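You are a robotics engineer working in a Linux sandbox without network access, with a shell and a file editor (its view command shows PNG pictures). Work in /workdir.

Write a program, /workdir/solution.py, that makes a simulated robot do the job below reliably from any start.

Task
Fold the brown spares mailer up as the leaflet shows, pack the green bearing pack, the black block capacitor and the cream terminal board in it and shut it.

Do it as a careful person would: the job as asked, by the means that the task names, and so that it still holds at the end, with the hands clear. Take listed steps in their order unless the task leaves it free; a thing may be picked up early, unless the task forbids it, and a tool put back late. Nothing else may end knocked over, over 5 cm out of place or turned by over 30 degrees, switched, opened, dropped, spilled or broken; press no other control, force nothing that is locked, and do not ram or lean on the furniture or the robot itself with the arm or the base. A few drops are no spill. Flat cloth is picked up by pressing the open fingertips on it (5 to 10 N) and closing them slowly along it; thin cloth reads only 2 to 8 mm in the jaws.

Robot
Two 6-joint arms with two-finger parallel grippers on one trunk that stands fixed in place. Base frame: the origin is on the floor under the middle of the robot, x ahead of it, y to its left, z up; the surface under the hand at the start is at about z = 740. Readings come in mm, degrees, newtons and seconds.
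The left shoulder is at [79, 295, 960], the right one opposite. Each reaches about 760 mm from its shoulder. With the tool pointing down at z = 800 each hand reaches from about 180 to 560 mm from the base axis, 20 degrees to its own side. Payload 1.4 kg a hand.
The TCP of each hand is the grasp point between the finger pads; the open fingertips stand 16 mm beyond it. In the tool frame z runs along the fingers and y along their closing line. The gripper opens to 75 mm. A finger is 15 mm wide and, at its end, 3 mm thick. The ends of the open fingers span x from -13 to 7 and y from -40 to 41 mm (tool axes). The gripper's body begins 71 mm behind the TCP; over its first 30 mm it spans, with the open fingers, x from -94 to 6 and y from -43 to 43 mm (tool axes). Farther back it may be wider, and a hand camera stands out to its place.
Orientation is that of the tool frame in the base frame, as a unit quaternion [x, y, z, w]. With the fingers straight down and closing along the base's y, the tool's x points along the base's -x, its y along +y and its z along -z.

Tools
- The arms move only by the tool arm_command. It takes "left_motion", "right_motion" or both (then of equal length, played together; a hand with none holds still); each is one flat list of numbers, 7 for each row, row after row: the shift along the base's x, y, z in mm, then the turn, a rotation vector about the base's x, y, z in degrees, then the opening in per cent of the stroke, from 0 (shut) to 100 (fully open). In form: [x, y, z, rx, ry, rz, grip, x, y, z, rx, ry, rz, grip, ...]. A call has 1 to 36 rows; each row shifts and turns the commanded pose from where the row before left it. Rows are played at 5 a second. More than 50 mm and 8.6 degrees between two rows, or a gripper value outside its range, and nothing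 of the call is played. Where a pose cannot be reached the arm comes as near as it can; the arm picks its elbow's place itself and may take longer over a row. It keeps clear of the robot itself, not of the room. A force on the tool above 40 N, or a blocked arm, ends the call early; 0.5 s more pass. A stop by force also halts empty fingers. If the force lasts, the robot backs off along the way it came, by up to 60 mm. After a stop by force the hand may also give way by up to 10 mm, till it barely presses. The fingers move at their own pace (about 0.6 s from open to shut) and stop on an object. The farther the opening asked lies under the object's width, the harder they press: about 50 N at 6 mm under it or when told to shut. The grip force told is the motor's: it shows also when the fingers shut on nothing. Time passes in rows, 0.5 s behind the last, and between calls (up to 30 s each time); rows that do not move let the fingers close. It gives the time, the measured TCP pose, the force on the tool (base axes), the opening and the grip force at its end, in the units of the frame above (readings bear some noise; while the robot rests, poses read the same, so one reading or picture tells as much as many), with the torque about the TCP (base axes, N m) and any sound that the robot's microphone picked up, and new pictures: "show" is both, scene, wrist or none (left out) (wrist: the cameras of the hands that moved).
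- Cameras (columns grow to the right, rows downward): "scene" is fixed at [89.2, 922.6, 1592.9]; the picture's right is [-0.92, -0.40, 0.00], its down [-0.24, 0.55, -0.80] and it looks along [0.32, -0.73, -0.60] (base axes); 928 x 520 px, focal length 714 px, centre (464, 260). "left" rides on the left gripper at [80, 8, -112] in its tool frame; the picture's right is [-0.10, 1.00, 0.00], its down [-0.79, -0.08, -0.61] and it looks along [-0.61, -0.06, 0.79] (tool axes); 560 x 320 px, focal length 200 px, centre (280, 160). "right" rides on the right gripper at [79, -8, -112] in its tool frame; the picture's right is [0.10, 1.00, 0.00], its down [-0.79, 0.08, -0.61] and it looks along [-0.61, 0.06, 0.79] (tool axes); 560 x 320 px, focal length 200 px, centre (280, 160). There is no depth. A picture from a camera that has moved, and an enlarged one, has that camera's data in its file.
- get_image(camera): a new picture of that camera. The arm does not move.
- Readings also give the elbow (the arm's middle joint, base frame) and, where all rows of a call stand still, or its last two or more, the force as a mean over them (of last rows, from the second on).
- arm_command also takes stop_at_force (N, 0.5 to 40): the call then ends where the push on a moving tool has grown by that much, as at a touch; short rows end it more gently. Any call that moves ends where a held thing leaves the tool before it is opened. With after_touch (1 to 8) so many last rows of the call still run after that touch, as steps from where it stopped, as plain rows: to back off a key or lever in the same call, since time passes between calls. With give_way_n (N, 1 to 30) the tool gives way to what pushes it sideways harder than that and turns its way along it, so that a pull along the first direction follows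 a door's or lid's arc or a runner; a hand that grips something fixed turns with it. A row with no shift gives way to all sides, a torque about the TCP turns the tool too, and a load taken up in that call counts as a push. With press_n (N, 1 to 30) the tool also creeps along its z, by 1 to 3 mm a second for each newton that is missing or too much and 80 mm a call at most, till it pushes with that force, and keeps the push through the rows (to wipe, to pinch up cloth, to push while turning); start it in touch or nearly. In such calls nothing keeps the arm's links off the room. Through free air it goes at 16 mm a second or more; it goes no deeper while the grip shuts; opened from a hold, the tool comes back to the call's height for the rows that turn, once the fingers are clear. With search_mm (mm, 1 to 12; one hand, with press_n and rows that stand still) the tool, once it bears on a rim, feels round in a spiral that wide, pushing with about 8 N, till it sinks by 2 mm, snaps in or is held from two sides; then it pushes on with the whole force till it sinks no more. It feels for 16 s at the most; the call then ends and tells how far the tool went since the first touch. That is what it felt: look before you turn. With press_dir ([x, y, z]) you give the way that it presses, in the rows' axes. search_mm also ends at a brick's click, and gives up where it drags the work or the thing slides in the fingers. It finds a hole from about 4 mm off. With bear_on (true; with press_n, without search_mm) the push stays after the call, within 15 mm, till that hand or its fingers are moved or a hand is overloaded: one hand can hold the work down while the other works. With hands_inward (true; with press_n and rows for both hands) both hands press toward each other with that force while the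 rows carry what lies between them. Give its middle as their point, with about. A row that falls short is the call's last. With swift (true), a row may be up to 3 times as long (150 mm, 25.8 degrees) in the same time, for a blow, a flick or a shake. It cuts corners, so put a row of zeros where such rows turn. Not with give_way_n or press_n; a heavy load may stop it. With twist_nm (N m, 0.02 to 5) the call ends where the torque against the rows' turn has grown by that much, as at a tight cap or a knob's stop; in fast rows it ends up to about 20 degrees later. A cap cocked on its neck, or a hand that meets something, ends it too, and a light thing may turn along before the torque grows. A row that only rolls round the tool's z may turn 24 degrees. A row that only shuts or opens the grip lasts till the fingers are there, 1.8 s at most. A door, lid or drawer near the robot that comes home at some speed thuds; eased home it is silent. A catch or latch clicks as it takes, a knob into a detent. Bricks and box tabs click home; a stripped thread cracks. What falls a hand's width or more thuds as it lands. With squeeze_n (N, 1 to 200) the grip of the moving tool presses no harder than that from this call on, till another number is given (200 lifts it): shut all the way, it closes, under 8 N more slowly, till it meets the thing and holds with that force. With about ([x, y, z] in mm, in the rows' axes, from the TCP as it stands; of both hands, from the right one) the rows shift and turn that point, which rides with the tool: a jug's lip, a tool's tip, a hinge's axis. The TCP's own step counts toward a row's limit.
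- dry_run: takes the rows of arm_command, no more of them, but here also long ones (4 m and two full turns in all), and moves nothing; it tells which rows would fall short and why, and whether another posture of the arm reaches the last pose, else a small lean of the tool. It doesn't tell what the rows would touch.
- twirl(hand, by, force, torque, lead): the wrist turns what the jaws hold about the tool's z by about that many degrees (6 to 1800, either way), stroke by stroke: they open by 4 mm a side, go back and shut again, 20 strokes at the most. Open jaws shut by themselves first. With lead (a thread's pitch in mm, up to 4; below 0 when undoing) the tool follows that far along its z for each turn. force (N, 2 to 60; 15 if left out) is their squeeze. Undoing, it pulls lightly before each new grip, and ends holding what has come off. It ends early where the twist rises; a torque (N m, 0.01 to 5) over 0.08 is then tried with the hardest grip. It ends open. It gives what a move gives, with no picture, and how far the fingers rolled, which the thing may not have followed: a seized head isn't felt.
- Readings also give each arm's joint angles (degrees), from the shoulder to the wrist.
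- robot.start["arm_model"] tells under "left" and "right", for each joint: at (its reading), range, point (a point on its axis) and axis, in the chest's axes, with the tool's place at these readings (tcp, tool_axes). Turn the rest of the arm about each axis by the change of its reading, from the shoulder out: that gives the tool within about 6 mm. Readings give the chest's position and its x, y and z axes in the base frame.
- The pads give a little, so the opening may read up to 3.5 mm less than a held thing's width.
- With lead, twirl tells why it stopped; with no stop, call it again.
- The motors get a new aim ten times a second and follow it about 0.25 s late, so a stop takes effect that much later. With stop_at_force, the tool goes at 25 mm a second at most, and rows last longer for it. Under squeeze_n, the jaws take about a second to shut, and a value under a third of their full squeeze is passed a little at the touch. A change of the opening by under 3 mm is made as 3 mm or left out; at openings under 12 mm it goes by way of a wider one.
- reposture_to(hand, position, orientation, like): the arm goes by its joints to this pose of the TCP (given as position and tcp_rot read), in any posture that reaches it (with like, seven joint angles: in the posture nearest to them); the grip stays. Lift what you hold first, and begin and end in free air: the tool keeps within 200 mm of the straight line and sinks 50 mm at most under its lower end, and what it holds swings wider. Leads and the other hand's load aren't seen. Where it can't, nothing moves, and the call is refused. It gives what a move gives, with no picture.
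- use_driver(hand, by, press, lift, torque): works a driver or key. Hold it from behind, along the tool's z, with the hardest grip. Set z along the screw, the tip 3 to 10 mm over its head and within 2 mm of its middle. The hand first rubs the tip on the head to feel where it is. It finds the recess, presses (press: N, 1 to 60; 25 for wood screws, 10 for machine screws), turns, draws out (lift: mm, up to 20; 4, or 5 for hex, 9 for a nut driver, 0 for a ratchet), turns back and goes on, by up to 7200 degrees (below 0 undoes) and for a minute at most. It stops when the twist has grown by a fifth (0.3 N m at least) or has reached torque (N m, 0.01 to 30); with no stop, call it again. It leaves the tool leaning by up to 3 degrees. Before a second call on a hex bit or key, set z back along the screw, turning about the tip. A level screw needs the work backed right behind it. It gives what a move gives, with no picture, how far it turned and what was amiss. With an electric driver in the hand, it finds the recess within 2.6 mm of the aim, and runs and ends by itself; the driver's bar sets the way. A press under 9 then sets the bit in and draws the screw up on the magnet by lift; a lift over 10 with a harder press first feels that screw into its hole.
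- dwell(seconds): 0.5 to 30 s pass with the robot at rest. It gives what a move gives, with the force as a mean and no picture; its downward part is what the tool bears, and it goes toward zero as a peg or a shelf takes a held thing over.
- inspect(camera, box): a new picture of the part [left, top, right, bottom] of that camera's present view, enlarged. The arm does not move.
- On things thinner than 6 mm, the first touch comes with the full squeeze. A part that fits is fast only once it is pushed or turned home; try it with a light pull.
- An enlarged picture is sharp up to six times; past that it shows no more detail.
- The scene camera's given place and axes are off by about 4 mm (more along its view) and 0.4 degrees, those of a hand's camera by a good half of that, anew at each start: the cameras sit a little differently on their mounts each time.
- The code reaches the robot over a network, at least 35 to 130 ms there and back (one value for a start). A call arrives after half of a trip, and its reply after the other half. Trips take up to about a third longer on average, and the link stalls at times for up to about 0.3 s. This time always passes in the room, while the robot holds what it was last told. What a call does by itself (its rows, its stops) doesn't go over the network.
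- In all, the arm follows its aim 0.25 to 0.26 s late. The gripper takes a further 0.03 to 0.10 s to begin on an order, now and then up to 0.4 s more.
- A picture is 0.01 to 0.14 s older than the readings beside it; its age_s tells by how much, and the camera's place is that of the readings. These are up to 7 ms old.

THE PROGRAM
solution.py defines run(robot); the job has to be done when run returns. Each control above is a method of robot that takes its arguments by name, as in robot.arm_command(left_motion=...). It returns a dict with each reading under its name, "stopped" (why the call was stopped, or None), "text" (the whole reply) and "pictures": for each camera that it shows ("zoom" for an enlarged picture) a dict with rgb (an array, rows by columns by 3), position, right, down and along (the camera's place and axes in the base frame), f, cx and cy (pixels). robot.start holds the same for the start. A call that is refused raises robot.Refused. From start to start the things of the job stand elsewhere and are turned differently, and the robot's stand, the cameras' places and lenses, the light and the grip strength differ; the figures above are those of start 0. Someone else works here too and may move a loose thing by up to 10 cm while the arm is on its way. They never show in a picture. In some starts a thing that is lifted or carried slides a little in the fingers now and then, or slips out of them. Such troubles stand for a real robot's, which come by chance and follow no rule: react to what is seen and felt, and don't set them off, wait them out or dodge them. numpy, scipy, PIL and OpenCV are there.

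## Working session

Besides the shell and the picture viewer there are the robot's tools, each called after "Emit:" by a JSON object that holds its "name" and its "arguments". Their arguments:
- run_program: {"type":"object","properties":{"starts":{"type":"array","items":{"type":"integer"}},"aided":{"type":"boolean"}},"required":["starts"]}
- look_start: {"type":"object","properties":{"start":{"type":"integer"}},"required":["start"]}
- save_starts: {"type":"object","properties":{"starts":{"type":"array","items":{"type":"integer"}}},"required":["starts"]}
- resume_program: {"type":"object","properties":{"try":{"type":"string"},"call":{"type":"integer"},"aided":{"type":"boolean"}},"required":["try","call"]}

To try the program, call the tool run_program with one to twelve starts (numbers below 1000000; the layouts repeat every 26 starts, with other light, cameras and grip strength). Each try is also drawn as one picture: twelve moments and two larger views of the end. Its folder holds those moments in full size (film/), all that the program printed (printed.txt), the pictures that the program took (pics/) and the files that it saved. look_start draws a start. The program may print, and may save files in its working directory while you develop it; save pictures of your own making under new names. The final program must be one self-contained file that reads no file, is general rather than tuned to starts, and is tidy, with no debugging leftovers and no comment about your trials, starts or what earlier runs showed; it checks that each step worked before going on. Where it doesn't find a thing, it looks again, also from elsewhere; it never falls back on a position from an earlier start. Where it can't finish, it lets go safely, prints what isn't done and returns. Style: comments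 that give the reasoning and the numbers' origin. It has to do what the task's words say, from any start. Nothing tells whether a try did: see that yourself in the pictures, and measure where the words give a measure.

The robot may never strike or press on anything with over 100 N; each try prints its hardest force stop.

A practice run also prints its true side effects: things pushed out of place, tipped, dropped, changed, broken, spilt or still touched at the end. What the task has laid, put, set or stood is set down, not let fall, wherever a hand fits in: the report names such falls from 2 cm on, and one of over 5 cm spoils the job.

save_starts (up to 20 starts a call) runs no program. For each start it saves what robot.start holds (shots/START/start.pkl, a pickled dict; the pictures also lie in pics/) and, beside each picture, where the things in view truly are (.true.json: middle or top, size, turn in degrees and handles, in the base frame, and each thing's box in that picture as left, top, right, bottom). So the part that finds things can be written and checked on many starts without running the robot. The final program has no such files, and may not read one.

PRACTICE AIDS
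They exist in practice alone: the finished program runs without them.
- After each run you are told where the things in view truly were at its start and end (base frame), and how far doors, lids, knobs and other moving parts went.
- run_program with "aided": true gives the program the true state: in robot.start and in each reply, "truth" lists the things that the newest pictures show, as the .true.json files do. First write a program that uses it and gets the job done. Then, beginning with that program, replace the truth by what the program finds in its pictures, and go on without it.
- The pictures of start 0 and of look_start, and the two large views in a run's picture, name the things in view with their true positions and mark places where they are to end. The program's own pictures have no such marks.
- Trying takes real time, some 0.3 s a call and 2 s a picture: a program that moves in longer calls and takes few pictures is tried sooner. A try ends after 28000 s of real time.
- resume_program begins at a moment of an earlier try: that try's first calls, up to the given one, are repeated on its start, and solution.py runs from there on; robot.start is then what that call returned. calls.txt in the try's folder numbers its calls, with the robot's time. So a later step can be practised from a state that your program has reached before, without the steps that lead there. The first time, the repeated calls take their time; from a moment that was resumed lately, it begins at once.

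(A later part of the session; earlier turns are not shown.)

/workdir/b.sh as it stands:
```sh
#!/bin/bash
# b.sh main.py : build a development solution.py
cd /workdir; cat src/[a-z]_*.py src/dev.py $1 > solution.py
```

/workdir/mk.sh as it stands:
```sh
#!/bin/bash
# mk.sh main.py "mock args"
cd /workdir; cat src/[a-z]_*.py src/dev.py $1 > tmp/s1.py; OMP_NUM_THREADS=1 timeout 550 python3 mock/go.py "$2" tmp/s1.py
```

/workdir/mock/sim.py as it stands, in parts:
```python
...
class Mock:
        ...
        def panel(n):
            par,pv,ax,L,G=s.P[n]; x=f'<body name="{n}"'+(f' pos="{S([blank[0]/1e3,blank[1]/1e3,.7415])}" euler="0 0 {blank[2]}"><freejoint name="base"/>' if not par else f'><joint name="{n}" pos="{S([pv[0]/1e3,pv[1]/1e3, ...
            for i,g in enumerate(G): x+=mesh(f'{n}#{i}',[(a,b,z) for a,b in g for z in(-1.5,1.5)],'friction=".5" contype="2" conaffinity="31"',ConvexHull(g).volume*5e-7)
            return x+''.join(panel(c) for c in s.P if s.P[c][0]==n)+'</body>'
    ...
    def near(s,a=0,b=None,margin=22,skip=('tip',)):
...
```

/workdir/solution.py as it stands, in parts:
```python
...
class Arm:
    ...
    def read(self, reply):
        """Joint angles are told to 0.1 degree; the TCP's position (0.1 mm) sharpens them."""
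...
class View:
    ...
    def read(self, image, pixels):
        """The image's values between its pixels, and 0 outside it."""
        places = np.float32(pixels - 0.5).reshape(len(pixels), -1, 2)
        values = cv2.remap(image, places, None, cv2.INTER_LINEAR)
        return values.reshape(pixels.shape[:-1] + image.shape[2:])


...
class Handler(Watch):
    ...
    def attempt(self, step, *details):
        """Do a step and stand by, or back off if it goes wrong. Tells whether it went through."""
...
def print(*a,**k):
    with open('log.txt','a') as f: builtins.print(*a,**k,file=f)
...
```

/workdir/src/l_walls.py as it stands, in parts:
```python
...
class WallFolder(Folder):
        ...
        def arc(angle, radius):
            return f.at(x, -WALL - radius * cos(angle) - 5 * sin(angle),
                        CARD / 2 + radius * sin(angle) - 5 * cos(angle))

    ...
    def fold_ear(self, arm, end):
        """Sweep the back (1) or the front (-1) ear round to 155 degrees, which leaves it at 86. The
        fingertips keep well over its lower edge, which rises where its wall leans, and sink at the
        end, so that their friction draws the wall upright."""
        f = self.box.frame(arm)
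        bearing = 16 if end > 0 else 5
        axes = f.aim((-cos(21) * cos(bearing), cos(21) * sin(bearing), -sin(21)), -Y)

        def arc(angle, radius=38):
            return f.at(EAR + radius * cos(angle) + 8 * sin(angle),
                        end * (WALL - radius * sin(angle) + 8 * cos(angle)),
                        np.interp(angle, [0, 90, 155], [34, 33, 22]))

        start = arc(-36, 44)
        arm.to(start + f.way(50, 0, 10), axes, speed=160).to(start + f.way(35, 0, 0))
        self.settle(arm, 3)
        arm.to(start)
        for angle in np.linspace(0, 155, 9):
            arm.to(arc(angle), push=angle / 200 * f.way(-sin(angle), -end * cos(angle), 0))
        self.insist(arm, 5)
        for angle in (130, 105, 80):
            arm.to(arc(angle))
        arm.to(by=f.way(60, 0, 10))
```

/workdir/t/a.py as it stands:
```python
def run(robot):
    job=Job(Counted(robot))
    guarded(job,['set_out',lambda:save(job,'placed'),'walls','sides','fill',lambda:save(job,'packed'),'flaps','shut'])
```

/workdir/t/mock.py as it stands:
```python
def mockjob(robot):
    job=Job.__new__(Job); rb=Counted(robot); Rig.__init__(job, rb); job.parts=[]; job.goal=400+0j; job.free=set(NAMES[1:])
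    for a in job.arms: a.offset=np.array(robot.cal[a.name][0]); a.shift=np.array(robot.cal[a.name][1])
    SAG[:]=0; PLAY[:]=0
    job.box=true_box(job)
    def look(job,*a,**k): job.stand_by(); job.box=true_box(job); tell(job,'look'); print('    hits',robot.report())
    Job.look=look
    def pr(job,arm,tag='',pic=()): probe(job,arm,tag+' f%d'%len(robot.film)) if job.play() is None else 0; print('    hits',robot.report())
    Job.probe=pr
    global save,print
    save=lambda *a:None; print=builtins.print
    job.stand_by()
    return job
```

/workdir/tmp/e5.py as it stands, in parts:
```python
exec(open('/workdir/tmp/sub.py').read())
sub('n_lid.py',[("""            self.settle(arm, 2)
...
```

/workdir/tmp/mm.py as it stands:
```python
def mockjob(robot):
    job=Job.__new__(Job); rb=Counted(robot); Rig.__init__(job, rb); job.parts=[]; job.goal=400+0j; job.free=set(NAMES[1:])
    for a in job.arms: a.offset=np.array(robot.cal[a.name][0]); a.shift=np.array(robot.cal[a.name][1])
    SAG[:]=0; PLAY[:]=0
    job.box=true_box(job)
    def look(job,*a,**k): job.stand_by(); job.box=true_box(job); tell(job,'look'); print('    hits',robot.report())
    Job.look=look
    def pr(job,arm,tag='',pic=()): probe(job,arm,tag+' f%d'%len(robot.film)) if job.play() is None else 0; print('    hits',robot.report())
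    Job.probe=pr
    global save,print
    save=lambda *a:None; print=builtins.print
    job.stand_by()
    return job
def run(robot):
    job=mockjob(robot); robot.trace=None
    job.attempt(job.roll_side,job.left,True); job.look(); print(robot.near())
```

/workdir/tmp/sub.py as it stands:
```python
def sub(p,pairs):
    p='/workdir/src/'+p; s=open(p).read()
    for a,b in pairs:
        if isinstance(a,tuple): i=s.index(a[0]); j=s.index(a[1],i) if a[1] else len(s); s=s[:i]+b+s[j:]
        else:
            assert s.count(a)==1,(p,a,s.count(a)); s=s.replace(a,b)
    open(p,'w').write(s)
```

```bash
cd /workdir; cat src/g_parts.py
```

```text
# ------------------------------------------------------------------------------ moving the parts

HOME = 412              # both hands reach all of the mailer with the middle of its base at this x
ROW = 65                # half the packed row's length with 2 mm of play; the wings come down at 73
PACKING_LEAN = 20       # keeps the gripper's body off the lid while the fingers are in the box
LEANS = range(10, 51, 5)        # beyond 50 degrees the hand's camera meets the table


class Dropped(Stuck):
    pass


def grip_pose(centre, floor, bearing, lean):
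    """The pose that has a part's middle between the pads and the fingertips 5 mm over what it lies
    on. The hand leans toward its camera's side, which has this bearing."""
    camera = turn(Z, bearing) @ X
    axes = attitude(-camera * sin(lean) - Z * cos(lean), camera)
    pad = axes @ [-5, 0, -8] - camera * max(0, lean - 40)      # a far part is taken by its near end
    return np.array([*(centre - pad[:2]), floor + 5 + lowest(axes)]), axes


def across_length(part):
    """The quarter turns from a part's yaw at which the jaws close along its length."""
    return range(4) if part.size[0] == part.size[1] else (1, 3)


class Handler(Watch):
    def lift(self, arm, height=90):
        """Queue the way straight up to this height over the table."""
        arm.to(by=Z * max(0, TABLE + height - arm.pose(arm.wanted)[0][2]), speed=200)

    def retreat(self):
        """After a stop: lay a held part back, let go of the card and draw both hands clear."""
        for arm in self.arms:
            arm.cancel()
        for arm in self.arms:
            source, arm.source = arm.source, None
            with suppress(Stuck):
                if source and arm.opening > 20:
                    self.lift(arm, 85)
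                    self.set_down(arm.swing(source[0] + 80 * Z, source[1]), *source, arm.opening)
                arm.to().wait(2, min(OPEN, arm.opening + 15))
                if arm.pose()[0][2] < TABLE + 150:
                    arm.back(70)
                self.lift(arm, 150)
            with suppress(Stopped):
                self.play(squeeze_n=200)
        self.regain(REST)
        self.stand_by()

    def attempt(self, step, *details):
        """Do a step and stand by, or back off if it goes wrong. Tells whether it went through."""
        try:
            step(*details)
            self.stand_by()
            return True
        except (Stopped, OutOfReach, Dropped) as trouble:
            print('TROUBLE', repr(trouble))  #d
            self.retreat()
            return False

    def grips(self, arm, part, quarters, leans):
        """The reachable grips of a part as (bearing, lean). First come those that lean least, roll
        the wrist least and keep the open fingers away from the other parts. A part that is only
        to be shifted may be taken askew if need be."""
        found = []
        for skews in [(0,), (15, -15), (30, -30)][:len(leans)]:
            for bearing in np.add.outer(part.yaw + 90 * np.array(quarters), skews).ravel():
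                for lean in leans:
                    p, axes = grip_pose(part.centre, part.floor, bearing, lean)
                    if arm.reaches(p, axes) and arm.reaches(p + 50 * Z, axes):
                        tight = max(0, *(48 - np.linalg.norm(p[:2] + side * axes[:2, 1] - other.centre)
                                         for other in self.parts if other is not part for side in (-41, 41)))
                        found.append((lean + abs(arm.solve(p, axes)[5]) / 10 + 4 * tight, bearing, lean))
                        break
            if found:
                break
        return [grip[1:] for grip in sorted(found)]

    def close_up(self, arm, part):
        """Measure a part with the camera of the hand that hovers over it."""
        view = self.view(arm.name, corners((130, 130, 25), *part.centre, part.floor))
        return self.spot(part, [view], [part.centre], 0.9)

    def pick(self, arm, part, quarters, leans):
        """Take up a part. Gives the grip's bearing and lean, the part's width in the jaws and how
        far toward the camera's side it lies off the pads, or None if no such grip is in reach."""
        sought = False      # whether a second search has borne out its place
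        for _ in range(6):
            if not (grips := self.grips(arm, part, quarters, leans)):
                return None
            hover, axes = grip_pose(part.centre, part.floor, *grips[0])
            boxed = self.packed(part) and self.box.angles["front wall"] > 60
            self.give_room(arm)
            arm.swing(hover + (25 + 35 * boxed) * Z - 35 * axes[:, 2], axes, OPEN).wait(2)
            self.play()
            if not (self.close_up(arm, part) or sought):
                self.lift(arm, 150)
                before = part.centre
                self.find(part)
                sought = np.linalg.norm(part.centre - before) < 6
                continue
            near = [grip for grip in self.grips(arm, part, quarters, leans)
                    if abs(wrap(grip[0] - grips[0][0])) < 35]
            if not near or np.linalg.norm(part.centre - hover[:2]) > 25:
                continue
            bearing, lean = near[0]
            p, axes = grip_pose(part.centre, part.floor, bearing, lean)
            arm.to(p + 27 * Z, axes)
            self.settle(arm, 2)
            arm.to(p, speed=60)
            self.settle(arm, 2.5, 1)
            print('   grip miss', arm.miss(), 'lean', lean)  #d
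            off = arm.miss() @ turn(Z, bearing) @ X
            if arm.miss()[2] > -7:      # else a fingertip stands on something
                arm.wait(4, 0)
                self.play()
                # Across the capacitor the fingers fit between its lugs, 9 mm in.
                width = part.size[int(abs(sin(bearing - part.yaw)) < 0.7)]
                print('   opening', arm.opening, width)  #d
                if -14 < arm.opening - width < 4 + 50 * abs(sin(2 * (bearing - part.yaw))):
                    arm.source, width = (p, axes), arm.opening + 1.5
                    arm.to(by=(32 + 42 * boxed) * Z, speed=80)
                    if boxed:
                        arm.to(self.box.frame(arm).at(170, -12, 82))
                    return bearing, lean, width, off
            arm.wait(3, OPEN).to(by=(50 + 25 * boxed) * Z)
            sought = False
        raise Stuck(f"the {part.name} could not be picked up")

    def lower(self, arm, p, axes, width):
        """Lower the held part to 7 mm over its place. Gives the height by which it hangs up."""
        self.play()
        if arm.opening > width - 8:
            arm.to(p + 7 * Z, axes, speed=70)
            self.play()
            if arm.miss()[2] > -6:
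                self.settle(arm, 2, 2)
        if arm.opening < width - 8:
            raise Dropped("a part slipped from the fingers")
        return -arm.miss()[2]

    def set_down(self, arm, p, axes, width, slide=0):
        """Let the held part bear on what is under it, slide it along and let go."""
        self.lower(arm, p, axes, width)
        arm.to(p - Z, speed=30).to(push=-2 * Z)
        if np.any(slide):
            self.slide_part(arm, p - Z + slide, unit(slide))
        arm.wait(1).to().wait(2, width + 9)
        arm.source = None

    def slide_part(self, arm, p, way):
        """A part slides under about 1 N, and each one that it meets takes as much again."""
        for force in (1.2, 2, 2.8):
            arm.to(p, push=force * way - Z, speed=25).wait(1)
            self.play()
            print('   slid, short by %.1f' % (arm.miss() @ way))  #d
            if arm.miss() @ way < 1.5:
                break

    def shift_part(self, arm, part, costs):
        """Lay a part at the cheapest of the table's places that this hand reaches, if it can be
        turned so that it can later be packed from there."""
        if not (held := self.pick(arm, part, range(4), LEANS)):
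            raise Stuck(f"the {part.name} is out of reach")
        taken, lean, width, _ = held
        laid = copy.copy(part)
        laid.floor, options = TABLE, []
        for cell in np.argsort(costs, axis=None)[:400:20]:
            laid.centre = self.table.grid.reshape(-1, 3)[cell, :2]
            inward = np.angle(complex(*(arm.points[0][:2] - laid.centre)), deg=True)
            for bearing in inward + np.array([0, 22, -22, 45, -45, 70, -70]):
                p, axes = grip_pose(laid.centre, TABLE, bearing, lean)
                if arm.reaches(p, axes) and arm.reaches(p + 50 * Z, axes):
                    laid.yaw = part.yaw + bearing - taken
                    packable = any(arm.reaches(*grip_pose(laid.centre, TABLE, laid.yaw + 90 * quarter, PACKING_LEAN), 10)
                                   for quarter in across_length(part))
                    options.append((not packable, len(options), p, axes, laid.centre, laid.yaw))
            if options:
                break
        else:
            options = [(True, 0, *grip_pose(part.centre, part.floor, taken, lean), part.centre, part.yaw)]
        _, _, p, axes, part.centre, part.yaw = min(options)
        part.floor = self.floor_at(part.centre)
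        arm.swing(p + 35 * Z, axes)
        self.set_down(arm, p, axes, width)
        arm.to(by=50 * Z, gap=min(OPEN, width + 20)).wait(2)
        self.play()
        seen = self.close_up(arm, part)
        self.lift(arm, 110)
        if not seen:
            self.find(part)

    def parking_costs(self, arm, part, goal):
        """How ill each place on the table suits a part while the mailer is placed and folded."""
        table, places = self.table, self.table.places
        centroids = np.linspace(complex(*self.box.centre) + heading(self.box.yaw) * CENTROID,
                                goal + heading(-90) * CENTROID, 5)
        # How far to the side the hands pass low over the table while they fold, with a part's radius.
        swept = np.interp(places.real - HOME, [40, 70, 195, 225, 265, 300], [355, 330, 330, 265, 265, 150])
        reach = np.abs(places - complex(*arm.points[0][:2]))
        lacks = [(8, 48 - table.room), (8, table.edge + 40 - places.real), (8, 255 - places.real),
                 (5, 50 - table.distance(table.under(self.box))),
                 (1, 280 - np.abs(places[..., None] - centroids).min(2)),
                 (3, swept + (places - goal).imag * arm.side),
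                 (1, reach - 500), (5, reach - 590), (5, 230 - reach)]
        lacks += [(5, 85 - np.abs(places - complex(*other.centre)))
                  for other in self.parts if other is not part]
        return sum(weight * np.maximum(lack, 0) for weight, lack in lacks)

    def hand_for(self, part):
        """The hand on the part's side, unless only the other one reaches it."""
        near = self.left if part.centre[1] > 0 else self.right
        return near if self.grips(near, part, range(4), LEANS) else self.other(near)

    def park(self, goal):
        """Move the parts off the blank and out of the way of its turning and folding."""
        for _ in range(7):
            gains = []
            for part in self.parts:
                arm = self.hand_for(part)
                costs = self.parking_costs(arm, part, goal)
                now = self.table.at(costs, complex(*part.centre))
                costs = costs + 0.05 * np.abs(self.table.places - complex(*part.centre))
                gains.append((now - costs.min(), arm, part, costs))
            gain, arm, part, costs = max(gains, key=lambda option: option[0])
            print('   gains', [round(g[0]) for g in gains], 'best', round(costs.min()))  #d
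            if gain < 30:
                return
            if not self.attempt(self.shift_part, arm, part, costs):
                self.find(part)

    def in_box(self, part):
        """A part's outline in the mailer's frame."""
        outline = corners(part.size) @ turn(Z, part.yaw).T + [*(part.centre - self.box.centre), 0]
        return outline @ turn(Z, self.box.yaw)

    def packed(self, part):
        return (np.abs(self.in_box(part).mean(0)[:2]) < (75, 50)).all()

    def pack_part(self, part, side, middle):
        """The parts lie across the box in a row. The first goes to `middle`; the others are lowered
        halfway between it and a side wall, then slid to their end of the row, clear of the wings."""
        arm = self.hand_for(part)
        f, box = self.box.frame(arm), self.box.frame(self.right)
        if not (held := self.pick(arm, part, across_length(part), [PACKING_LEAN])):
            self.shift_part(arm, part, np.abs(self.table.places - complex(*f.at(200, 10, 0)[:2])))
            if not (held := self.pick(arm, part, across_length(part), [PACKING_LEAN])):
                raise OutOfReach(f"the {part.name} lies the wrong way round")
        _, _, width, off = held
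        x, slide, floor = middle, 0, TABLE + CARD
        if side:
            taken = [side * self.in_box(other)[:, 0] for other in self.parts if other is not part and self.packed(other)]
            near, far = side * np.max(taken), side * INSIDE
            x = (near + far) / 2
            slide = -side * max(0, side * x + part.size[1] / 2 - ROW)
            if abs(far - near) < part.size[1] + 4:      # no room on the floor, but enough for two layers
                x, slide, floor = np.clip(x, -40, 40), 0, floor + 20
        here = f.axes.T @ (arm.pose(arm.wanted)[0] - f.origin)
        outward = self.box.yaw + (0 if arm.side > 0 else 180)
        p, axes = grip_pose(box.at(x - arm.side * off, -3, 0)[:2], floor, outward, PACKING_LEAN)
        arm.to(f.at(max(here[0], 200), here[1], here[2])).swing(f.at(190, -12, here[2]), axes)
        arm.to(f.at(150, -12, 82))
        for _ in range(3):
            arm.to(np.r_[p[:2], TABLE + 82] + f.way(0, -5, 0))
            self.settle(arm, 3, 2)
            hang = self.lower(arm, p, axes, width)
            print('   hang', hang)  #d
            if hang < 6:
                break
            aside = 4 * side * (1 if hang < 25 else -1)     # off its neighbour, or off the wall
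            p, x, slide = p + box.way(aside, 0, 0), x + aside, slide - aside
        else:
            raise Stopped(f"the {part.name} doesn't go in")
        self.set_down(arm, p, axes, width, box.way(slide, 0, 0))
        p = p + box.way(slide, 0, 0)
        for last in (False, False, True):
            part.centre, part.yaw, part.floor = box.at(x + slide, -3, 0)[:2], self.box.yaw + 90, floor
            arm.to(p + f.way(0, -3, 75), speed=80).wait(2)
            self.play()
            self.close_up(arm, part)
            out = np.max(side * self.in_box(part)[:, 0]) - ROW
            print('   out', out)  #d
            if out < 4.5 or last:
                break
            arm.to(p + 3 * Z, speed=70).wait(4, 0)
            p = p - box.way(side * out, 0, 0)
            self.slide_part(arm, p, box.way(-side, 0, 0))
            arm.to().wait(2, width + 9)
        self.lift(arm, 130)

    def pack(self):
        """A part that slipped is picked up again, from the table or, if that can be done, from the box."""
        left, first, right = sorted(self.parts, key=lambda part: -part.centre[1])
        for part, side in ((first, 0), (left, -1), (right, 1)):
            was_in = False
            for _ in range(7):
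                if not (laid := self.attempt(self.pack_part, part, side, (left.size[1] - right.size[1]) / 2)):
                    self.find(part)
                self.look()
                if self.packed(part) and (laid or was_in):
                    break
                was_in = self.packed(part)
            else:
                raise Stuck(f"the {part.name} could not be packed")
```

```bash
cd /workdir; cat > tmp/e1.py <<'EOF'
exec(open('/workdir/tmp/sub.py').read())
sub('l_walls.py',[
('''        """Sweep the back (1) or the front (-1) ear round to 155 degrees, which leaves it at 86. The
        fingertips keep well over its lower edge, which rises where its wall leans, and sink at the
        end, so that their friction draws the wall upright."""''',
'''        """Sweep the back (1) or the front (-1) ear round to 155 degrees, which leaves it at 86. The
        fingertips start low: a wall that is pushed past upright jams its ear on the side panel. They
        rise with the ear's lower edge, and sink at the end, so that their friction draws the wall upright."""'''),
('''        def arc(angle, radius=38):
            return''','''        def arc(angle):
            radius = np.interp(angle, [0, 60], [44, 38])
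            return'''),
('np.interp(angle, [0, 90, 155], [34, 33, 22]))','np.interp(angle, [-36, 0, 45, 90, 155], [34, 23, 28, 33, 22]))'),
('start = arc(-36, 44)','start = arc(-36)'),
])
EOF
python3 tmp/e1.py; tail -28 src/l_walls.py; ./b.sh t/a.py; python3 -c "import ast;ast.parse(open('solution.py').read())"; cat t/m1.py | head -30
```

```text
            if self.box.angles[SIDES[arm.side] + ear] < 68:
                self.fold_ear(arm, end)
        self.release(arm)

    def fold_ear(self, arm, end):
        """Sweep the back (1) or the front (-1) ear round to 155 degrees, which leaves it at 86. The
        fingertips start low: a wall that is pushed past upright jams its ear on the side panel. They
        rise with the ear's lower edge, and sink at the end, so that their friction draws the wall upright."""
        f = self.box.frame(arm)
        bearing = 16 if end > 0 else 5
        axes = f.aim((-cos(21) * cos(bearing), cos(21) * sin(bearing), -sin(21)), -Y)

        def arc(angle):
            radius = np.interp(angle, [0, 60], [44, 38])
            return f.at(EAR + radius * cos(angle) + 8 * sin(angle),
                        end * (WALL - radius * sin(angle) + 8 * cos(angle)),
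                        np.interp(angle, [-36, 0, 45, 90, 155], [34, 23, 28, 33, 22]))

        start = arc(-36)
        arm.to(start + f.way(50, 0, 10), axes, speed=160).to(start + f.way(35, 0, 0))
        self.settle(arm, 3)
        arm.to(start)
        for angle in np.linspace(0, 155, 9):
            arm.to(arc(angle), push=angle / 200 * f.way(-sin(angle), -end * cos(angle), 0))
        self.insist(arm, 5)
        for angle in (130, 105, 80):
            arm.to(arc(angle))
        arm.to(by=f.way(60, 0, 10))
def run(robot):
    job=mockjob(robot); robot.trace=None
    job.attempt(job.roll_side,job.left,True); job.look(); print(robot.near())
```

```bash
cd /workdir; cat > t/m1.py <<'EOF'
def run(robot):
    job=mockjob(robot); robot.trace=None
    for arm in job.arms: job.attempt(job.fold_ears,arm,0)
    print(robot.near())
EOF
cat t/mock.py t/m1.py > tmp/mm.py; OMP_NUM_THREADS=1 timeout 300 ./mk.sh tmp/mm.py "blank=(412,-2,-88),edge=300,rigid=True,angles={'front wall':86,'back wall':78}" 2>&1 | tail -20; ./b.sh t/a.py; tail -3 solution.py
```

```text
Rfinger/tuck 13@21, Rbody/tuck 16@22, lid/Rfinger 14@25, lid/Rbody 17@26, Rbody/Rlid wing 18@26, Rbody/Rwall top 18@30, Rbody/Rinner wall 17@30, Rbody/Rfront ear 22@30, front wall/Rbody 12@31, front wall/Rfinger 9@34, Lbody/tuck 15@62, Lfinger/tuck 12@62, Lbody/lid 17@65, Lfinger/lid 14@65, Lbody/Llid wing 18@66, Lbody/Lwall top 18@70, Lbody/Linner wall 17@70, Lbody/Lfront ear 22@70, front wall/Lbody 12@71, front wall/Lfinger 9@74
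wall 6 s, film 94
def run(robot):
    job=Job(Counted(robot))
    guarded(job,['set_out',lambda:save(job,'placed'),'walls','sides','fill',lambda:save(job,'packed'),'flaps','shut'])
```

Emit:
{"name": "run_program", "arguments": {"starts": [26,27,28,30,32,33,34,37,38,41,44,48], "aided": true}}

```text
start 26: the program ran to its end; ended at 896 s after 446 calls; force stops 0; side effects: none; picture: runs/073_start26/film.png
truly, at the start (base frame, mm): brown spares mailer middle [395.0, -4.0, 742.0], turned -66.0 degrees; green bearing pack middle [532.0, 241.0, 749.0], turned 15.0 degrees; brown spares mailer inside top [399.0, -2.0, 743.0], turned -66.0 degrees; black block capacitor middle [444.0, 214.0, 750.0], turned 22.0 degrees; cream terminal board middle [333.0, -248.0, 751.0], turned -71.0 degrees; brown spares mailer left inner wall middle [322.0, 162.0, 742.0], turned to -0.0 degrees (shut 90.0, open 0.0); brown spares mailer left wall top middle [334.0, 133.0, 742.0], turned to -0.0 degrees (shut 90.0, open 0.0); brown spares mailer left outer wall middle [347.0, 104.0, 742.0], turned to -0.0 degrees (shut 90.0, open 0.0); brown spares mailer left back ear middle [428.0, 131.0, 742.0], turned to -0.0 degrees (shut 90.0, open 0.0); brown spares mailer left front ear middle [274.0, 63.0, 742.0], turned to -0.0 degrees (shut 90.0, open 0.0); brown spares mailer right front ear middle [362.0, -138.0, 742.0], turned to -0.0 degrees (shut 90.0, open 0.0); brown spares mailer front wall middle [317.0, -38.0, 742.0], turned to -0.0 degrees (shut 90.0, open 0.0); brown spares mailer left lid wing middle [511.0, 155.0, 742.0], turned to -0.0 degrees (shut 90.0, open 0.0); brown spares mailer back wall middle [473.0, 31.0, 742.0], turned to -0.1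 degrees (shut 90.0, open 0.0); brown spares mailer right outer wall middle [443.0, -111.0, 742.0], turned to -0.0 degrees (shut 90.0, open 0.0); brown spares mailer right wall top middle [456.0, -141.0, 742.0], turned to -0.0 degrees (shut 90.0, open 0.0)
truly, at the end (base frame, mm): brown spares mailer middle [425.0, -8.0, 741.0], turned -89.0 degrees; brown spares mailer inside top [429.0, -8.0, 743.0], turned -89.0 degrees; black block capacitor middle [424.0, -14.0, 753.0], turned -180.0 degrees; cream terminal board middle [422.0, -54.0, 754.0], turned 0.0 degrees; brown spares mailer right wall top middle [427.0, -93.0, 800.0], turned to 81.3 degrees (shut 90.0, open 0.0); brown spares mailer left wall top middle [424.0, 77.0, 800.0], turned to 82.0 degrees (shut 90.0, open 0.0); brown spares mailer right front ear middle [395.0, -94.0, 770.0], turned to 89.5 degrees (shut 90.0, open 0.0); brown spares mailer left front ear middle [392.0, 77.0, 770.0], turned to 89.5 degrees (shut 90.0, open 0.0); brown spares mailer right outer wall middle [427.0, -96.0, 771.0], turned to 89.6 degrees (shut 90.0, open 0.0); brown spares mailer right lid wing middle [427.0, -83.0, 776.0], turned to 94.9 degrees (shut 90.0, open 0.0); brown spares mailer right inner wall middle [426.0, -89.0, 772.0], turned to 97.9 degrees (shut 90.0, open 0.0); brown spares mailer left outer wall middle [424.0, 81.0, 771.0], turned to 89.6 degrees (shut 90.0, open 0.0); brown spares mailer left lid wing middle [424.0, 68.0, 776.0], turned to 93.7 degrees (shut 90.0, open 0.0); brown spares mailer left inner wall middle [424.0, 73.0, 772.0], turned to 97.2 degrees (shut 90.0, open 0.0); brown spares mailer right back ear middle [458.0, -93.0, 769.0], turned to 89.5 degrees (shut 90.0, open 0.0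); brown spares mailer left back ear middle [455.0, 78.0, 769.0], turned to 89.5 degrees (shut 90.0, open 0.0)
truly, parts that move: brown spares mailer left inner wall turns from 90 (shut) to 0 (open) degrees: -0 at the start, -0.5 to 109.5 on the way, 97.2 at the end; brown spares mailer left wall top turns from 90 (shut) to 0 (open) degrees: -0 at the start, -0.6 to 99.1 on the way, 82 at the end; brown spares mailer left outer wall turns from 90 (shut) to 0 (open) degrees: -0 at the start, -0.1 to 90.4 on the way, 89.6 at the end; brown spares mailer left back ear turns from 90 (shut) to 0 (open) degrees: -0 at the start, -5.9 to 144.9 on the way, 89.5 at the end; brown spares mailer left front ear turns from 90 (shut) to 0 (open) degrees: -0 at the start, -32 to 154.9 on the way, 89.5 at the end; brown spares mailer right front ear turns from 90 (shut) to 0 (open) degrees: -0 at the start, -32 to 148.8 on the way, 89.5 at the end; brown spares mailer front wall turns from 90 (shut) to 0 (open) degrees: -0 at the start, -0 to 147.9 on the way, 89.1 at the end; brown spares mailer left lid wing turns from 90 (shut) to 0 (open) degrees: -0 at the start, -0 to 158.8 on the way, 93.7 at the end

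start 27: the program ran to its end; ended at 892 s after 416 calls; force stops 0; side effects: none; picture: runs/073_start27/film.png
truly, at the start (base frame, mm): brown spares mailer middle [431.0, -9.0, 742.0], turned -158.0 degrees; green bearing pack middle [389.0, 268.0, 749.0], turned -34.0 degrees; brown spares mailer inside top [433.0, -13.0, 743.0], turned -158.0 degrees; black block capacitor middle [547.0, 202.0, 750.0], turned 5.0 degrees; cream terminal board middle [363.0, -365.0, 751.0], turned 88.0 degrees; brown spares mailer right back ear middle [362.0, -128.0, 742.0], turned to -0.0 degrees (shut 90.0, open 0.0); brown spares mailer right lid wing middle [405.0, -204.0, 742.0], turned to -0.0 degrees (shut 90.0, open 0.0); brown spares mailer right wall top middle [293.0, -66.0, 742.0], turned to -0.0 degrees (shut 90.0, open 0.0); brown spares mailer right outer wall middle [323.0, -54.0, 742.0], turned to -0.0 degrees (shut 90.0, open 0.0); brown spares mailer front wall middle [399.0, 70.0, 742.0], turned to -0.0 degrees (shut 90.0, open 0.0); brown spares mailer right inner wall middle [263.0, -78.0, 742.0], turned to -0.0 degrees (shut 90.0, open 0.0); brown spares mailer back wall middle [464.0, -88.0, 742.0], turned to -0.1 degrees (shut 90.0, open 0.0); brown spares mailer lid middle [496.0, -166.0, 742.0], turned to -0.0 degrees (shut 90.0, open 0.0); brown spares mailer left front ear middle [501.0, 111.0, 742.0], turned to -0.0 degrees (shut 90.0, open 0.0); brown spares mailer right front ear middle [298.0, 27.0, 742.0], turned to -0.0 degrees (shut 90.0, open 0.0); brown spares mailer tuck flap middle [526.0, -240.0, 742.0], turned to 0.0 degrees (shut 90.0, open 0.0)
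truly, at the end (base frame, mm): brown spares mailer middle [417.0, 1.0, 741.0], turned -86.0 degrees; brown spares mailer inside top [421.0, 1.0, 743.0], turned -86.0 degrees; black block capacitor middle [417.0, -7.0, 753.0], turned -176.0 degrees; brown spares mailer left wall top middle [410.0, 86.0, 800.0], turned to 81.2 degrees (shut 90.0, open 0.0); brown spares mailer right wall top middle [423.0, -84.0, 800.0], turned to 80.3 degrees (shut 90.0, open 0.0); brown spares mailer left front ear middle [378.0, 83.0, 770.0], turned to 89.5 degrees (shut 90.0, open 0.0); brown spares mailer right front ear middle [391.0, -86.0, 770.0], turned to 89.5 degrees (shut 90.0, open 0.0); brown spares mailer left outer wall middle [410.0, 89.0, 771.0], turned to 89.6 degrees (shut 90.0, open 0.0); brown spares mailer left lid wing middle [411.0, 76.0, 776.0], turned to 93.7 degrees (shut 90.0, open 0.0); brown spares mailer left inner wall middle [410.0, 82.0, 772.0], turned to 98.0 degrees (shut 90.0, open 0.0); brown spares mailer right outer wall middle [423.0, -87.0, 771.0], turned to 89.6 degrees (shut 90.0, open 0.0); brown spares mailer right lid wing middle [423.0, -75.0, 776.0], turned to 91.1 degrees (shut 90.0, open 0.0); brown spares mailer right inner wall middle [423.0, -80.0, 772.0], turned to 98.9 degrees (shut 90.0, open 0.0); brown spares mailer left back ear middle [441.0, 88.0, 769.0], turned to 89.5 degrees (shut 90.0, open 0.0); brown spares mailer right back ear middle [454.0, -82.0, 769.0], turned to 89.5 degrees (shut 90.0, open 0.0); brown spares mailer lid middle [417.0, 1.0, 797.0], turned to 91.1 degrees (shut 90.0, open 0.0)
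truly, parts that move: brown spares mailer right back ear turns from 90 (shut) to 0 (open) degrees: -0 at the start, -4.3 to 144.8 on the way, 89.5 at the end; brown spares mailer right lid wing turns from 90 (shut) to 0 (open) degrees: -0 at the start, -0 to 161 on the way, 91.1 at the end; brown spares mailer right wall top turns from 90 (shut) to 0 (open) degrees: -0 at the start, -0 to 89.8 on the way, 80.3 at the end; brown spares mailer right outer wall turns from 90 (shut) to 0 (open) degrees: -0 at the start, -0.1 to 90.5 on the way, 89.6 at the end; brown spares mailer front wall turns from 90 (shut) to 0 (open) degrees: -0 at the start, -0.1 to 141.7 on the way, 89.1 at the end; brown spares mailer right inner wall turns from 90 (shut) to 0 (open) degrees: -0 at the start, -0.7 to 103 on the way, 98.9 at the end; brown spares mailer back wall turns from 90 (shut) to 0 (open) degrees: -0.1 at the start, -0.2 to 136.8 on the way, 91.3 at the end; brown spares mailer lid turns from 90 (shut) to 0 (open) degrees: -0 at the start, -46.1 to 91.1 on the way, 91.1 at the end

start 28: the program ran to its end; ended at 961 s after 475 calls; force stops 5, the hardest at 40 N; side effects: none; picture: runs/073_start28/film.png
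truly, at the start (base frame, mm): brown spares mailer middle [450.0, -120.0, 742.0], turned -14.0 degrees; green bearing pack middle [427.0, 248.0, 749.0], turned -97.0 degrees; brown spares mailer inside top [451.0, -116.0, 743.0], turned -14.0 degrees; black block capacitor middle [525.0, 331.0, 750.0], turned -167.0 degrees; cream terminal board middle [408.0, -276.0, 751.0], turned -122.0 degrees; brown spares mailer left lid wing middle [397.0, 70.0, 742.0], turned to -0.0 degrees (shut 90.0, open 0.0); brown spares mailer left back ear middle [365.0, -11.0, 742.0], turned to -0.0 degrees (shut 90.0, open 0.0); brown spares mailer left front ear middle [323.0, -174.0, 742.0], turned to -0.0 degrees (shut 90.0, open 0.0); brown spares mailer left wall top middle [305.0, -83.0, 742.0], turned to -0.0 degrees (shut 90.0, open 0.0); brown spares mailer left outer wall middle [337.0, -91.0, 742.0], turned to -0.0 degrees (shut 90.0, open 0.0); brown spares mailer left inner wall middle [274.0, -75.0, 742.0], turned to -0.0 degrees (shut 90.0, open 0.0); brown spares mailer lid middle [492.0, 45.0, 742.0], turned to -0.0 degrees (shut 90.0, open 0.0); brown spares mailer tuck flap middle [512.0, 122.0, 742.0], turned to 0.0 degrees (shut 90.0, open 0.0); brown spares mailer front wall middle [430.0, -202.0, 742.0], turned to -0.0 degrees (shut 90.0, open 0.0); brown spares mailer back wall middle [471.0, -37.0, 742.0], turned to -0.1 degrees (shut 90.0, open 0.0); brown spares mailer right lid wing middle [587.0, 22.0, 742.0], turned to -0.0 degrees (shut 90.0, open 0.0)
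truly, at the end (base frame, mm): brown spares mailer middle [415.0, -5.0, 741.0], turned -89.0 degrees; brown spares mailer inside top [419.0, -5.0, 743.0], turned -89.0 degrees; black block capacitor middle [415.0, -12.0, 753.0], turned -180.0 degrees; brown spares mailer right wall top middle [417.0, -90.0, 800.0], turned to 81.2 degrees (shut 90.0, open 0.0); brown spares mailer left wall top middle [414.0, 80.0, 800.0], turned to 78.9 degrees (shut 90.0, open 0.0); brown spares mailer right front ear middle [385.0, -90.0, 770.0], turned to 89.5 degrees (shut 90.0, open 0.0); brown spares mailer left front ear middle [382.0, 80.0, 770.0], turned to 89.5 degrees (shut 90.0, open 0.0); brown spares mailer right outer wall middle [417.0, -93.0, 771.0], turned to 89.6 degrees (shut 90.0, open 0.0); brown spares mailer left outer wall middle [414.0, 84.0, 771.0], turned to 89.6 degrees (shut 90.0, open 0.0); brown spares mailer right lid wing middle [417.0, -80.0, 776.0], turned to 93.9 degrees (shut 90.0, open 0.0); brown spares mailer left lid wing middle [414.0, 71.0, 776.0], turned to 92.4 degrees (shut 90.0, open 0.0); brown spares mailer right inner wall middle [417.0, -86.0, 772.0], turned to 98.0 degrees (shut 90.0, open 0.0); brown spares mailer left inner wall middle [414.0, 77.0, 772.0], turned to 100.3 degrees (shut 90.0, open 0.0); brown spares mailer left back ear middle [445.0, 81.0, 769.0], turned to 89.5 degrees (shut 90.0, open 0.0); brown spares mailer right back ear middle [448.0, -89.0, 769.0], turned to 89.5 degrees (shut 90.0, open 0.0); brown spares mailer lid middle [416.0, -5.0, 797.0], turned to 91.1 degrees (shut 90.0, open 0.0)
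truly, parts that move: brown spares mailer left lid wing turns from 90 (shut) to 0 (open) degrees: -0 at the start, -0 to 162.1 on the way, 92.4 at the end; brown spares mailer left back ear turns from 90 (shut) to 0 (open) degrees: -0 at the start, -1.9 to 148 on the way, 89.5 at the end; brown spares mailer left front ear turns from 90 (shut) to 0 (open) degrees: -0 at the start, -27.3 to 152.8 on the way, 89.5 at the end; brown spares mailer left wall top turns from 90 (shut) to 0 (open) degrees: -0 at the start, -0 to 91 on the way, 78.9 at the end; brown spares mailer left outer wall turns from 90 (shut) to 0 (open) degrees: -0 at the start, -0.1 to 90.4 on the way, 89.6 at the end; brown spares mailer left inner wall turns from 90 (shut) to 0 (open) degrees: -0 at the start, -0.3 to 109.5 on the way, 100.3 at the end; brown spares mailer lid turns from 90 (shut) to 0 (open) degrees: -0 at the start, -45.9 to 91.1 on the way, 91.1 at the end; brown spares mailer tuck flap turns from 90 (shut) to 0 (open) degrees: 0 at the start, -1.3 to 124.1 on the way, 88.5 at the end

start 30: the program ran to its end; ended at 895 s after 434 calls; force stops 0; side effects: none; picture: runs/073_start30/film.png
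truly, at the start (base frame, mm): brown spares mailer middle [433.0, 158.0, 741.0], turned -63.0 degrees; green bearing pack middle [382.0, 499.0, 749.0], turned -166.0 degrees; brown spares mailer inside top [436.0, 160.0, 743.0], turned -63.0 degrees; black block capacitor middle [509.0, 398.0, 750.0], turned -1.0 degrees; cream terminal board middle [585.0, -76.0, 751.0], turned -67.0 degrees; brown spares mailer front wall middle [357.0, 119.0, 741.0], turned to 0.0 degrees (shut 90.0, open 0.0); brown spares mailer right front ear middle [408.0, 22.0, 741.0], turned to -0.0 degrees (shut 90.0, open 0.0); brown spares mailer left front ear middle [308.0, 217.0, 741.0], turned to -0.0 degrees (shut 90.0, open 0.0); brown spares mailer left wall top middle [365.0, 291.0, 741.0], turned to 0.0 degrees (shut 90.0, open 0.0); brown spares mailer left inner wall middle [350.0, 320.0, 741.0], turned to 0.0 degrees (shut 90.0, open 0.0); brown spares mailer left outer wall middle [379.0, 263.0, 741.0], turned to -0.0 degrees (shut 90.0, open 0.0); brown spares mailer right outer wall middle [486.0, 53.0, 741.0], turned to -0.0 degrees (shut 90.0, open 0.0); brown spares mailer right wall top middle [501.0, 25.0, 741.0], turned to 0.0 degrees (shut 90.0, open 0.0); brown spares mailer right inner wall middle [516.0, -4.0, 741.0], turned to 0.0 degrees (shut 90.0, open 0.0); brown spares mailer left back ear middle [458.0, 294.0, 741.0], turned to 0.0 degrees (shut 90.0, open 0.0); brown spares mailer back wall middle [509.0, 197.0, 741.0], turned to -0.0 degrees (shut 90.0, open 0.0)
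truly, at the end (base frame, mm): brown spares mailer middle [414.0, 7.0, 741.0], turned -89.0 degrees; brown spares mailer inside top [418.0, 7.0, 743.0], turned -89.0 degrees; cream terminal board middle [414.0, -40.0, 754.0], turned 4.0 degrees; brown spares mailer left wall top middle [412.0, 92.0, 800.0], turned to 81.3 degrees (shut 90.0, open 0.0); brown spares mailer right wall top middle [416.0, -79.0, 800.0], turned to 81.9 degrees (shut 90.0, open 0.0); brown spares mailer left front ear middle [380.0, 91.0, 770.0], turned to 89.5 degrees (shut 90.0, open 0.0); brown spares mailer right front ear middle [384.0, -79.0, 770.0], turned to 89.5 degrees (shut 90.0, open 0.0); brown spares mailer left outer wall middle [412.0, 95.0, 771.0], turned to 89.6 degrees (shut 90.0, open 0.0); brown spares mailer left lid wing middle [413.0, 82.0, 776.0], turned to 93.2 degrees (shut 90.0, open 0.0); brown spares mailer left inner wall middle [412.0, 88.0, 772.0], turned to 97.9 degrees (shut 90.0, open 0.0); brown spares mailer right outer wall middle [416.0, -82.0, 771.0], turned to 89.6 degrees (shut 90.0, open 0.0); brown spares mailer right lid wing middle [416.0, -69.0, 776.0], turned to 92.4 degrees (shut 90.0, open 0.0); brown spares mailer right inner wall middle [416.0, -75.0, 772.0], turned to 97.3 degrees (shut 90.0, open 0.0); brown spares mailer left back ear middle [443.0, 92.0, 769.0], turned to 89.5 degrees (shut 90.0, open 0.0); brown spares mailer right back ear middle [447.0, -78.0, 769.0], turned to 89.5 degrees (shut 90.0, open 0.0); brown spares mailer lid middle [415.0, 7.0, 797.0], turned to 91.1 degrees (shut 90.0, open 0.0)
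truly, parts that move: brown spares mailer front wall turns from 90 (shut) to 0 (open) degrees: 0 at the start, -0.1 to 145.3 on the way, 89.1 at the end; brown spares mailer right front ear turns from 90 (shut) to 0 (open) degrees: -0 at the start, -25 to 155.7 on the way, 89.5 at the end; brown spares mailer left front ear turns from 90 (shut) to 0 (open) degrees: -0 at the start, -25 to 150.3 on the way, 89.5 at the end; brown spares mailer left wall top turns from 90 (shut) to 0 (open) degrees: 0 at the start, 0 to 99.3 on the way, 81.3 at the end; brown spares mailer left inner wall turns from 90 (shut) to 0 (open) degrees: 0 at the start, -0.3 to 111 on the way, 97.9 at the end; brown spares mailer left outer wall turns from 90 (shut) to 0 (open) degrees: -0 at the start, -0.1 to 90.6 on the way, 89.6 at the end; brown spares mailer right outer wall turns from 90 (shut) to 0 (open) degrees: -0 at the start, -0.1 to 90.6 on the way, 89.6 at the end; brown spares mailer right wall top turns from 90 (shut) to 0 (open) degrees: 0 at the start, 0 to 99 on the way, 81.9 at the end

start 32: the program ran to its end; ended at 938 s after 444 calls; force stops 0; side effects: none; picture: runs/073_start32/film.png
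truly, at the start (base frame, mm): brown spares mailer middle [523.0, 24.0, 742.0], turned 159.0 degrees; green bearing pack middle [461.0, 350.0, 749.0], turned -74.0 degrees; brown spares mailer inside top [521.0, 21.0, 743.0], turned 159.0 degrees; black block capacitor middle [563.0, 289.0, 750.0], turned 106.0 degrees; cream terminal board middle [535.0, -274.0, 751.0], turned -119.0 degrees; brown spares mailer right lid wing middle [369.0, -98.0, 742.0], turned to -0.0 degrees (shut 90.0, open 0.0); brown spares mailer right inner wall middle [353.0, 91.0, 742.0], turned to -0.0 degrees (shut 90.0, open 0.0); brown spares mailer right wall top middle [383.0, 79.0, 742.0], turned to -0.0 degrees (shut 90.0, open 0.0); brown spares mailer right front ear middle [451.0, 143.0, 742.0], turned to -0.0 degrees (shut 90.0, open 0.0); brown spares mailer right back ear middle [390.0, -14.0, 742.0], turned to -0.0 degrees (shut 90.0, open 0.0); brown spares mailer right outer wall middle [413.0, 67.0, 742.0], turned to -0.0 degrees (shut 90.0, open 0.0); brown spares mailer lid middle [460.0, -133.0, 742.0], turned to -0.0 degrees (shut 90.0, open 0.0); brown spares mailer tuck flap middle [431.0, -208.0, 742.0], turned to 0.0 degrees (shut 90.0, open 0.0); brown spares mailer back wall middle [491.0, -55.0, 742.0], turned to -0.1 degrees (shut 90.0, open 0.0); brown spares mailer front wall middle [554.0, 104.0, 742.0], turned to -0.0 degrees (shut 90.0, open 0.0); brown spares mailer left lid wing middle [552.0, -170.0, 742.0], turned to -0.0 degrees (shut 90.0, open 0.0)
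truly, at the end (base frame, mm): brown spares mailer middle [404.0, -9.0, 741.0], turned -90.0 degrees; brown spares mailer inside top [408.0, -9.0, 743.0], turned -90.0 degrees; black block capacitor middle [403.0, -15.0, 753.0], turned 1.0 degrees; cream terminal board middle [404.0, -55.0, 754.0], turned 1.0 degrees; brown spares mailer right wall top middle [404.0, -94.0, 800.0], turned to 80.7 degrees (shut 90.0, open 0.0); brown spares mailer left wall top middle [405.0, 76.0, 800.0], turned to 80.6 degrees (shut 90.0, open 0.0); brown spares mailer right front ear middle [372.0, -94.0, 770.0], turned to 89.5 degrees (shut 90.0, open 0.0); brown spares mailer right outer wall middle [404.0, -98.0, 771.0], turned to 89.6 degrees (shut 90.0, open 0.0); brown spares mailer right lid wing middle [404.0, -85.0, 776.0], turned to 92.1 degrees (shut 90.0, open 0.0); brown spares mailer right inner wall middle [404.0, -91.0, 772.0], turned to 98.5 degrees (shut 90.0, open 0.0); brown spares mailer left front ear middle [373.0, 76.0, 770.0], turned to 89.5 degrees (shut 90.0, open 0.0); brown spares mailer left outer wall middle [405.0, 79.0, 771.0], turned to 89.6 degrees (shut 90.0, open 0.0); brown spares mailer left lid wing middle [405.0, 67.0, 776.0], turned to 93.1 degrees (shut 90.0, open 0.0); brown spares mailer left inner wall middle [405.0, 72.0, 772.0], turned to 98.6 degrees (shut 90.0, open 0.0); brown spares mailer right back ear middle [435.0, -94.0, 769.0], turned to 89.5 degrees (shut 90.0, open 0.0); brown spares mailer lid middle [405.0, -9.0, 797.0], turned to 91.2 degrees (shut 90.0, open 0.0)
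truly, parts that move: brown spares mailer right lid wing turns from 90 (shut) to 0 (open) degrees: -0 at the start, -0 to 158.5 on the way, 92.1 at the end; brown spares mailer right inner wall turns from 90 (shut) to 0 (open) degrees: -0 at the start, -0.3 to 108.2 on the way, 98.5 at the end; brown spares mailer right wall top turns from 90 (shut) to 0 (open) degrees: -0 at the start, -0 to 98.5 on the way, 80.7 at the end; brown spares mailer right front ear turns from 90 (shut) to 0 (open) degrees: -0 at the start, -25 to 150 on the way, 89.5 at the end; brown spares mailer right back ear turns from 90 (shut) to 0 (open) degrees: -0 at the start, -3.2 to 147.4 on the way, 89.5 at the end; brown spares mailer right outer wall turns from 90 (shut) to 0 (open) degrees: -0 at the start, -0.1 to 90.6 on the way, 89.6 at the end; brown spares mailer lid turns from 90 (shut) to 0 (open) degrees: -0 at the start, -46.5 to 91.2 on the way, 91.2 at the end; brown spares mailer tuck flap turns from 90 (shut) to 0 (open) degrees: 0 at the start, -1.3 to 126 on the way, 88.5 at the end

start 33: the program ran to its end; ended at 871 s after 406 calls; force stops 0; side effects: none; picture: runs/073_start33/film.png
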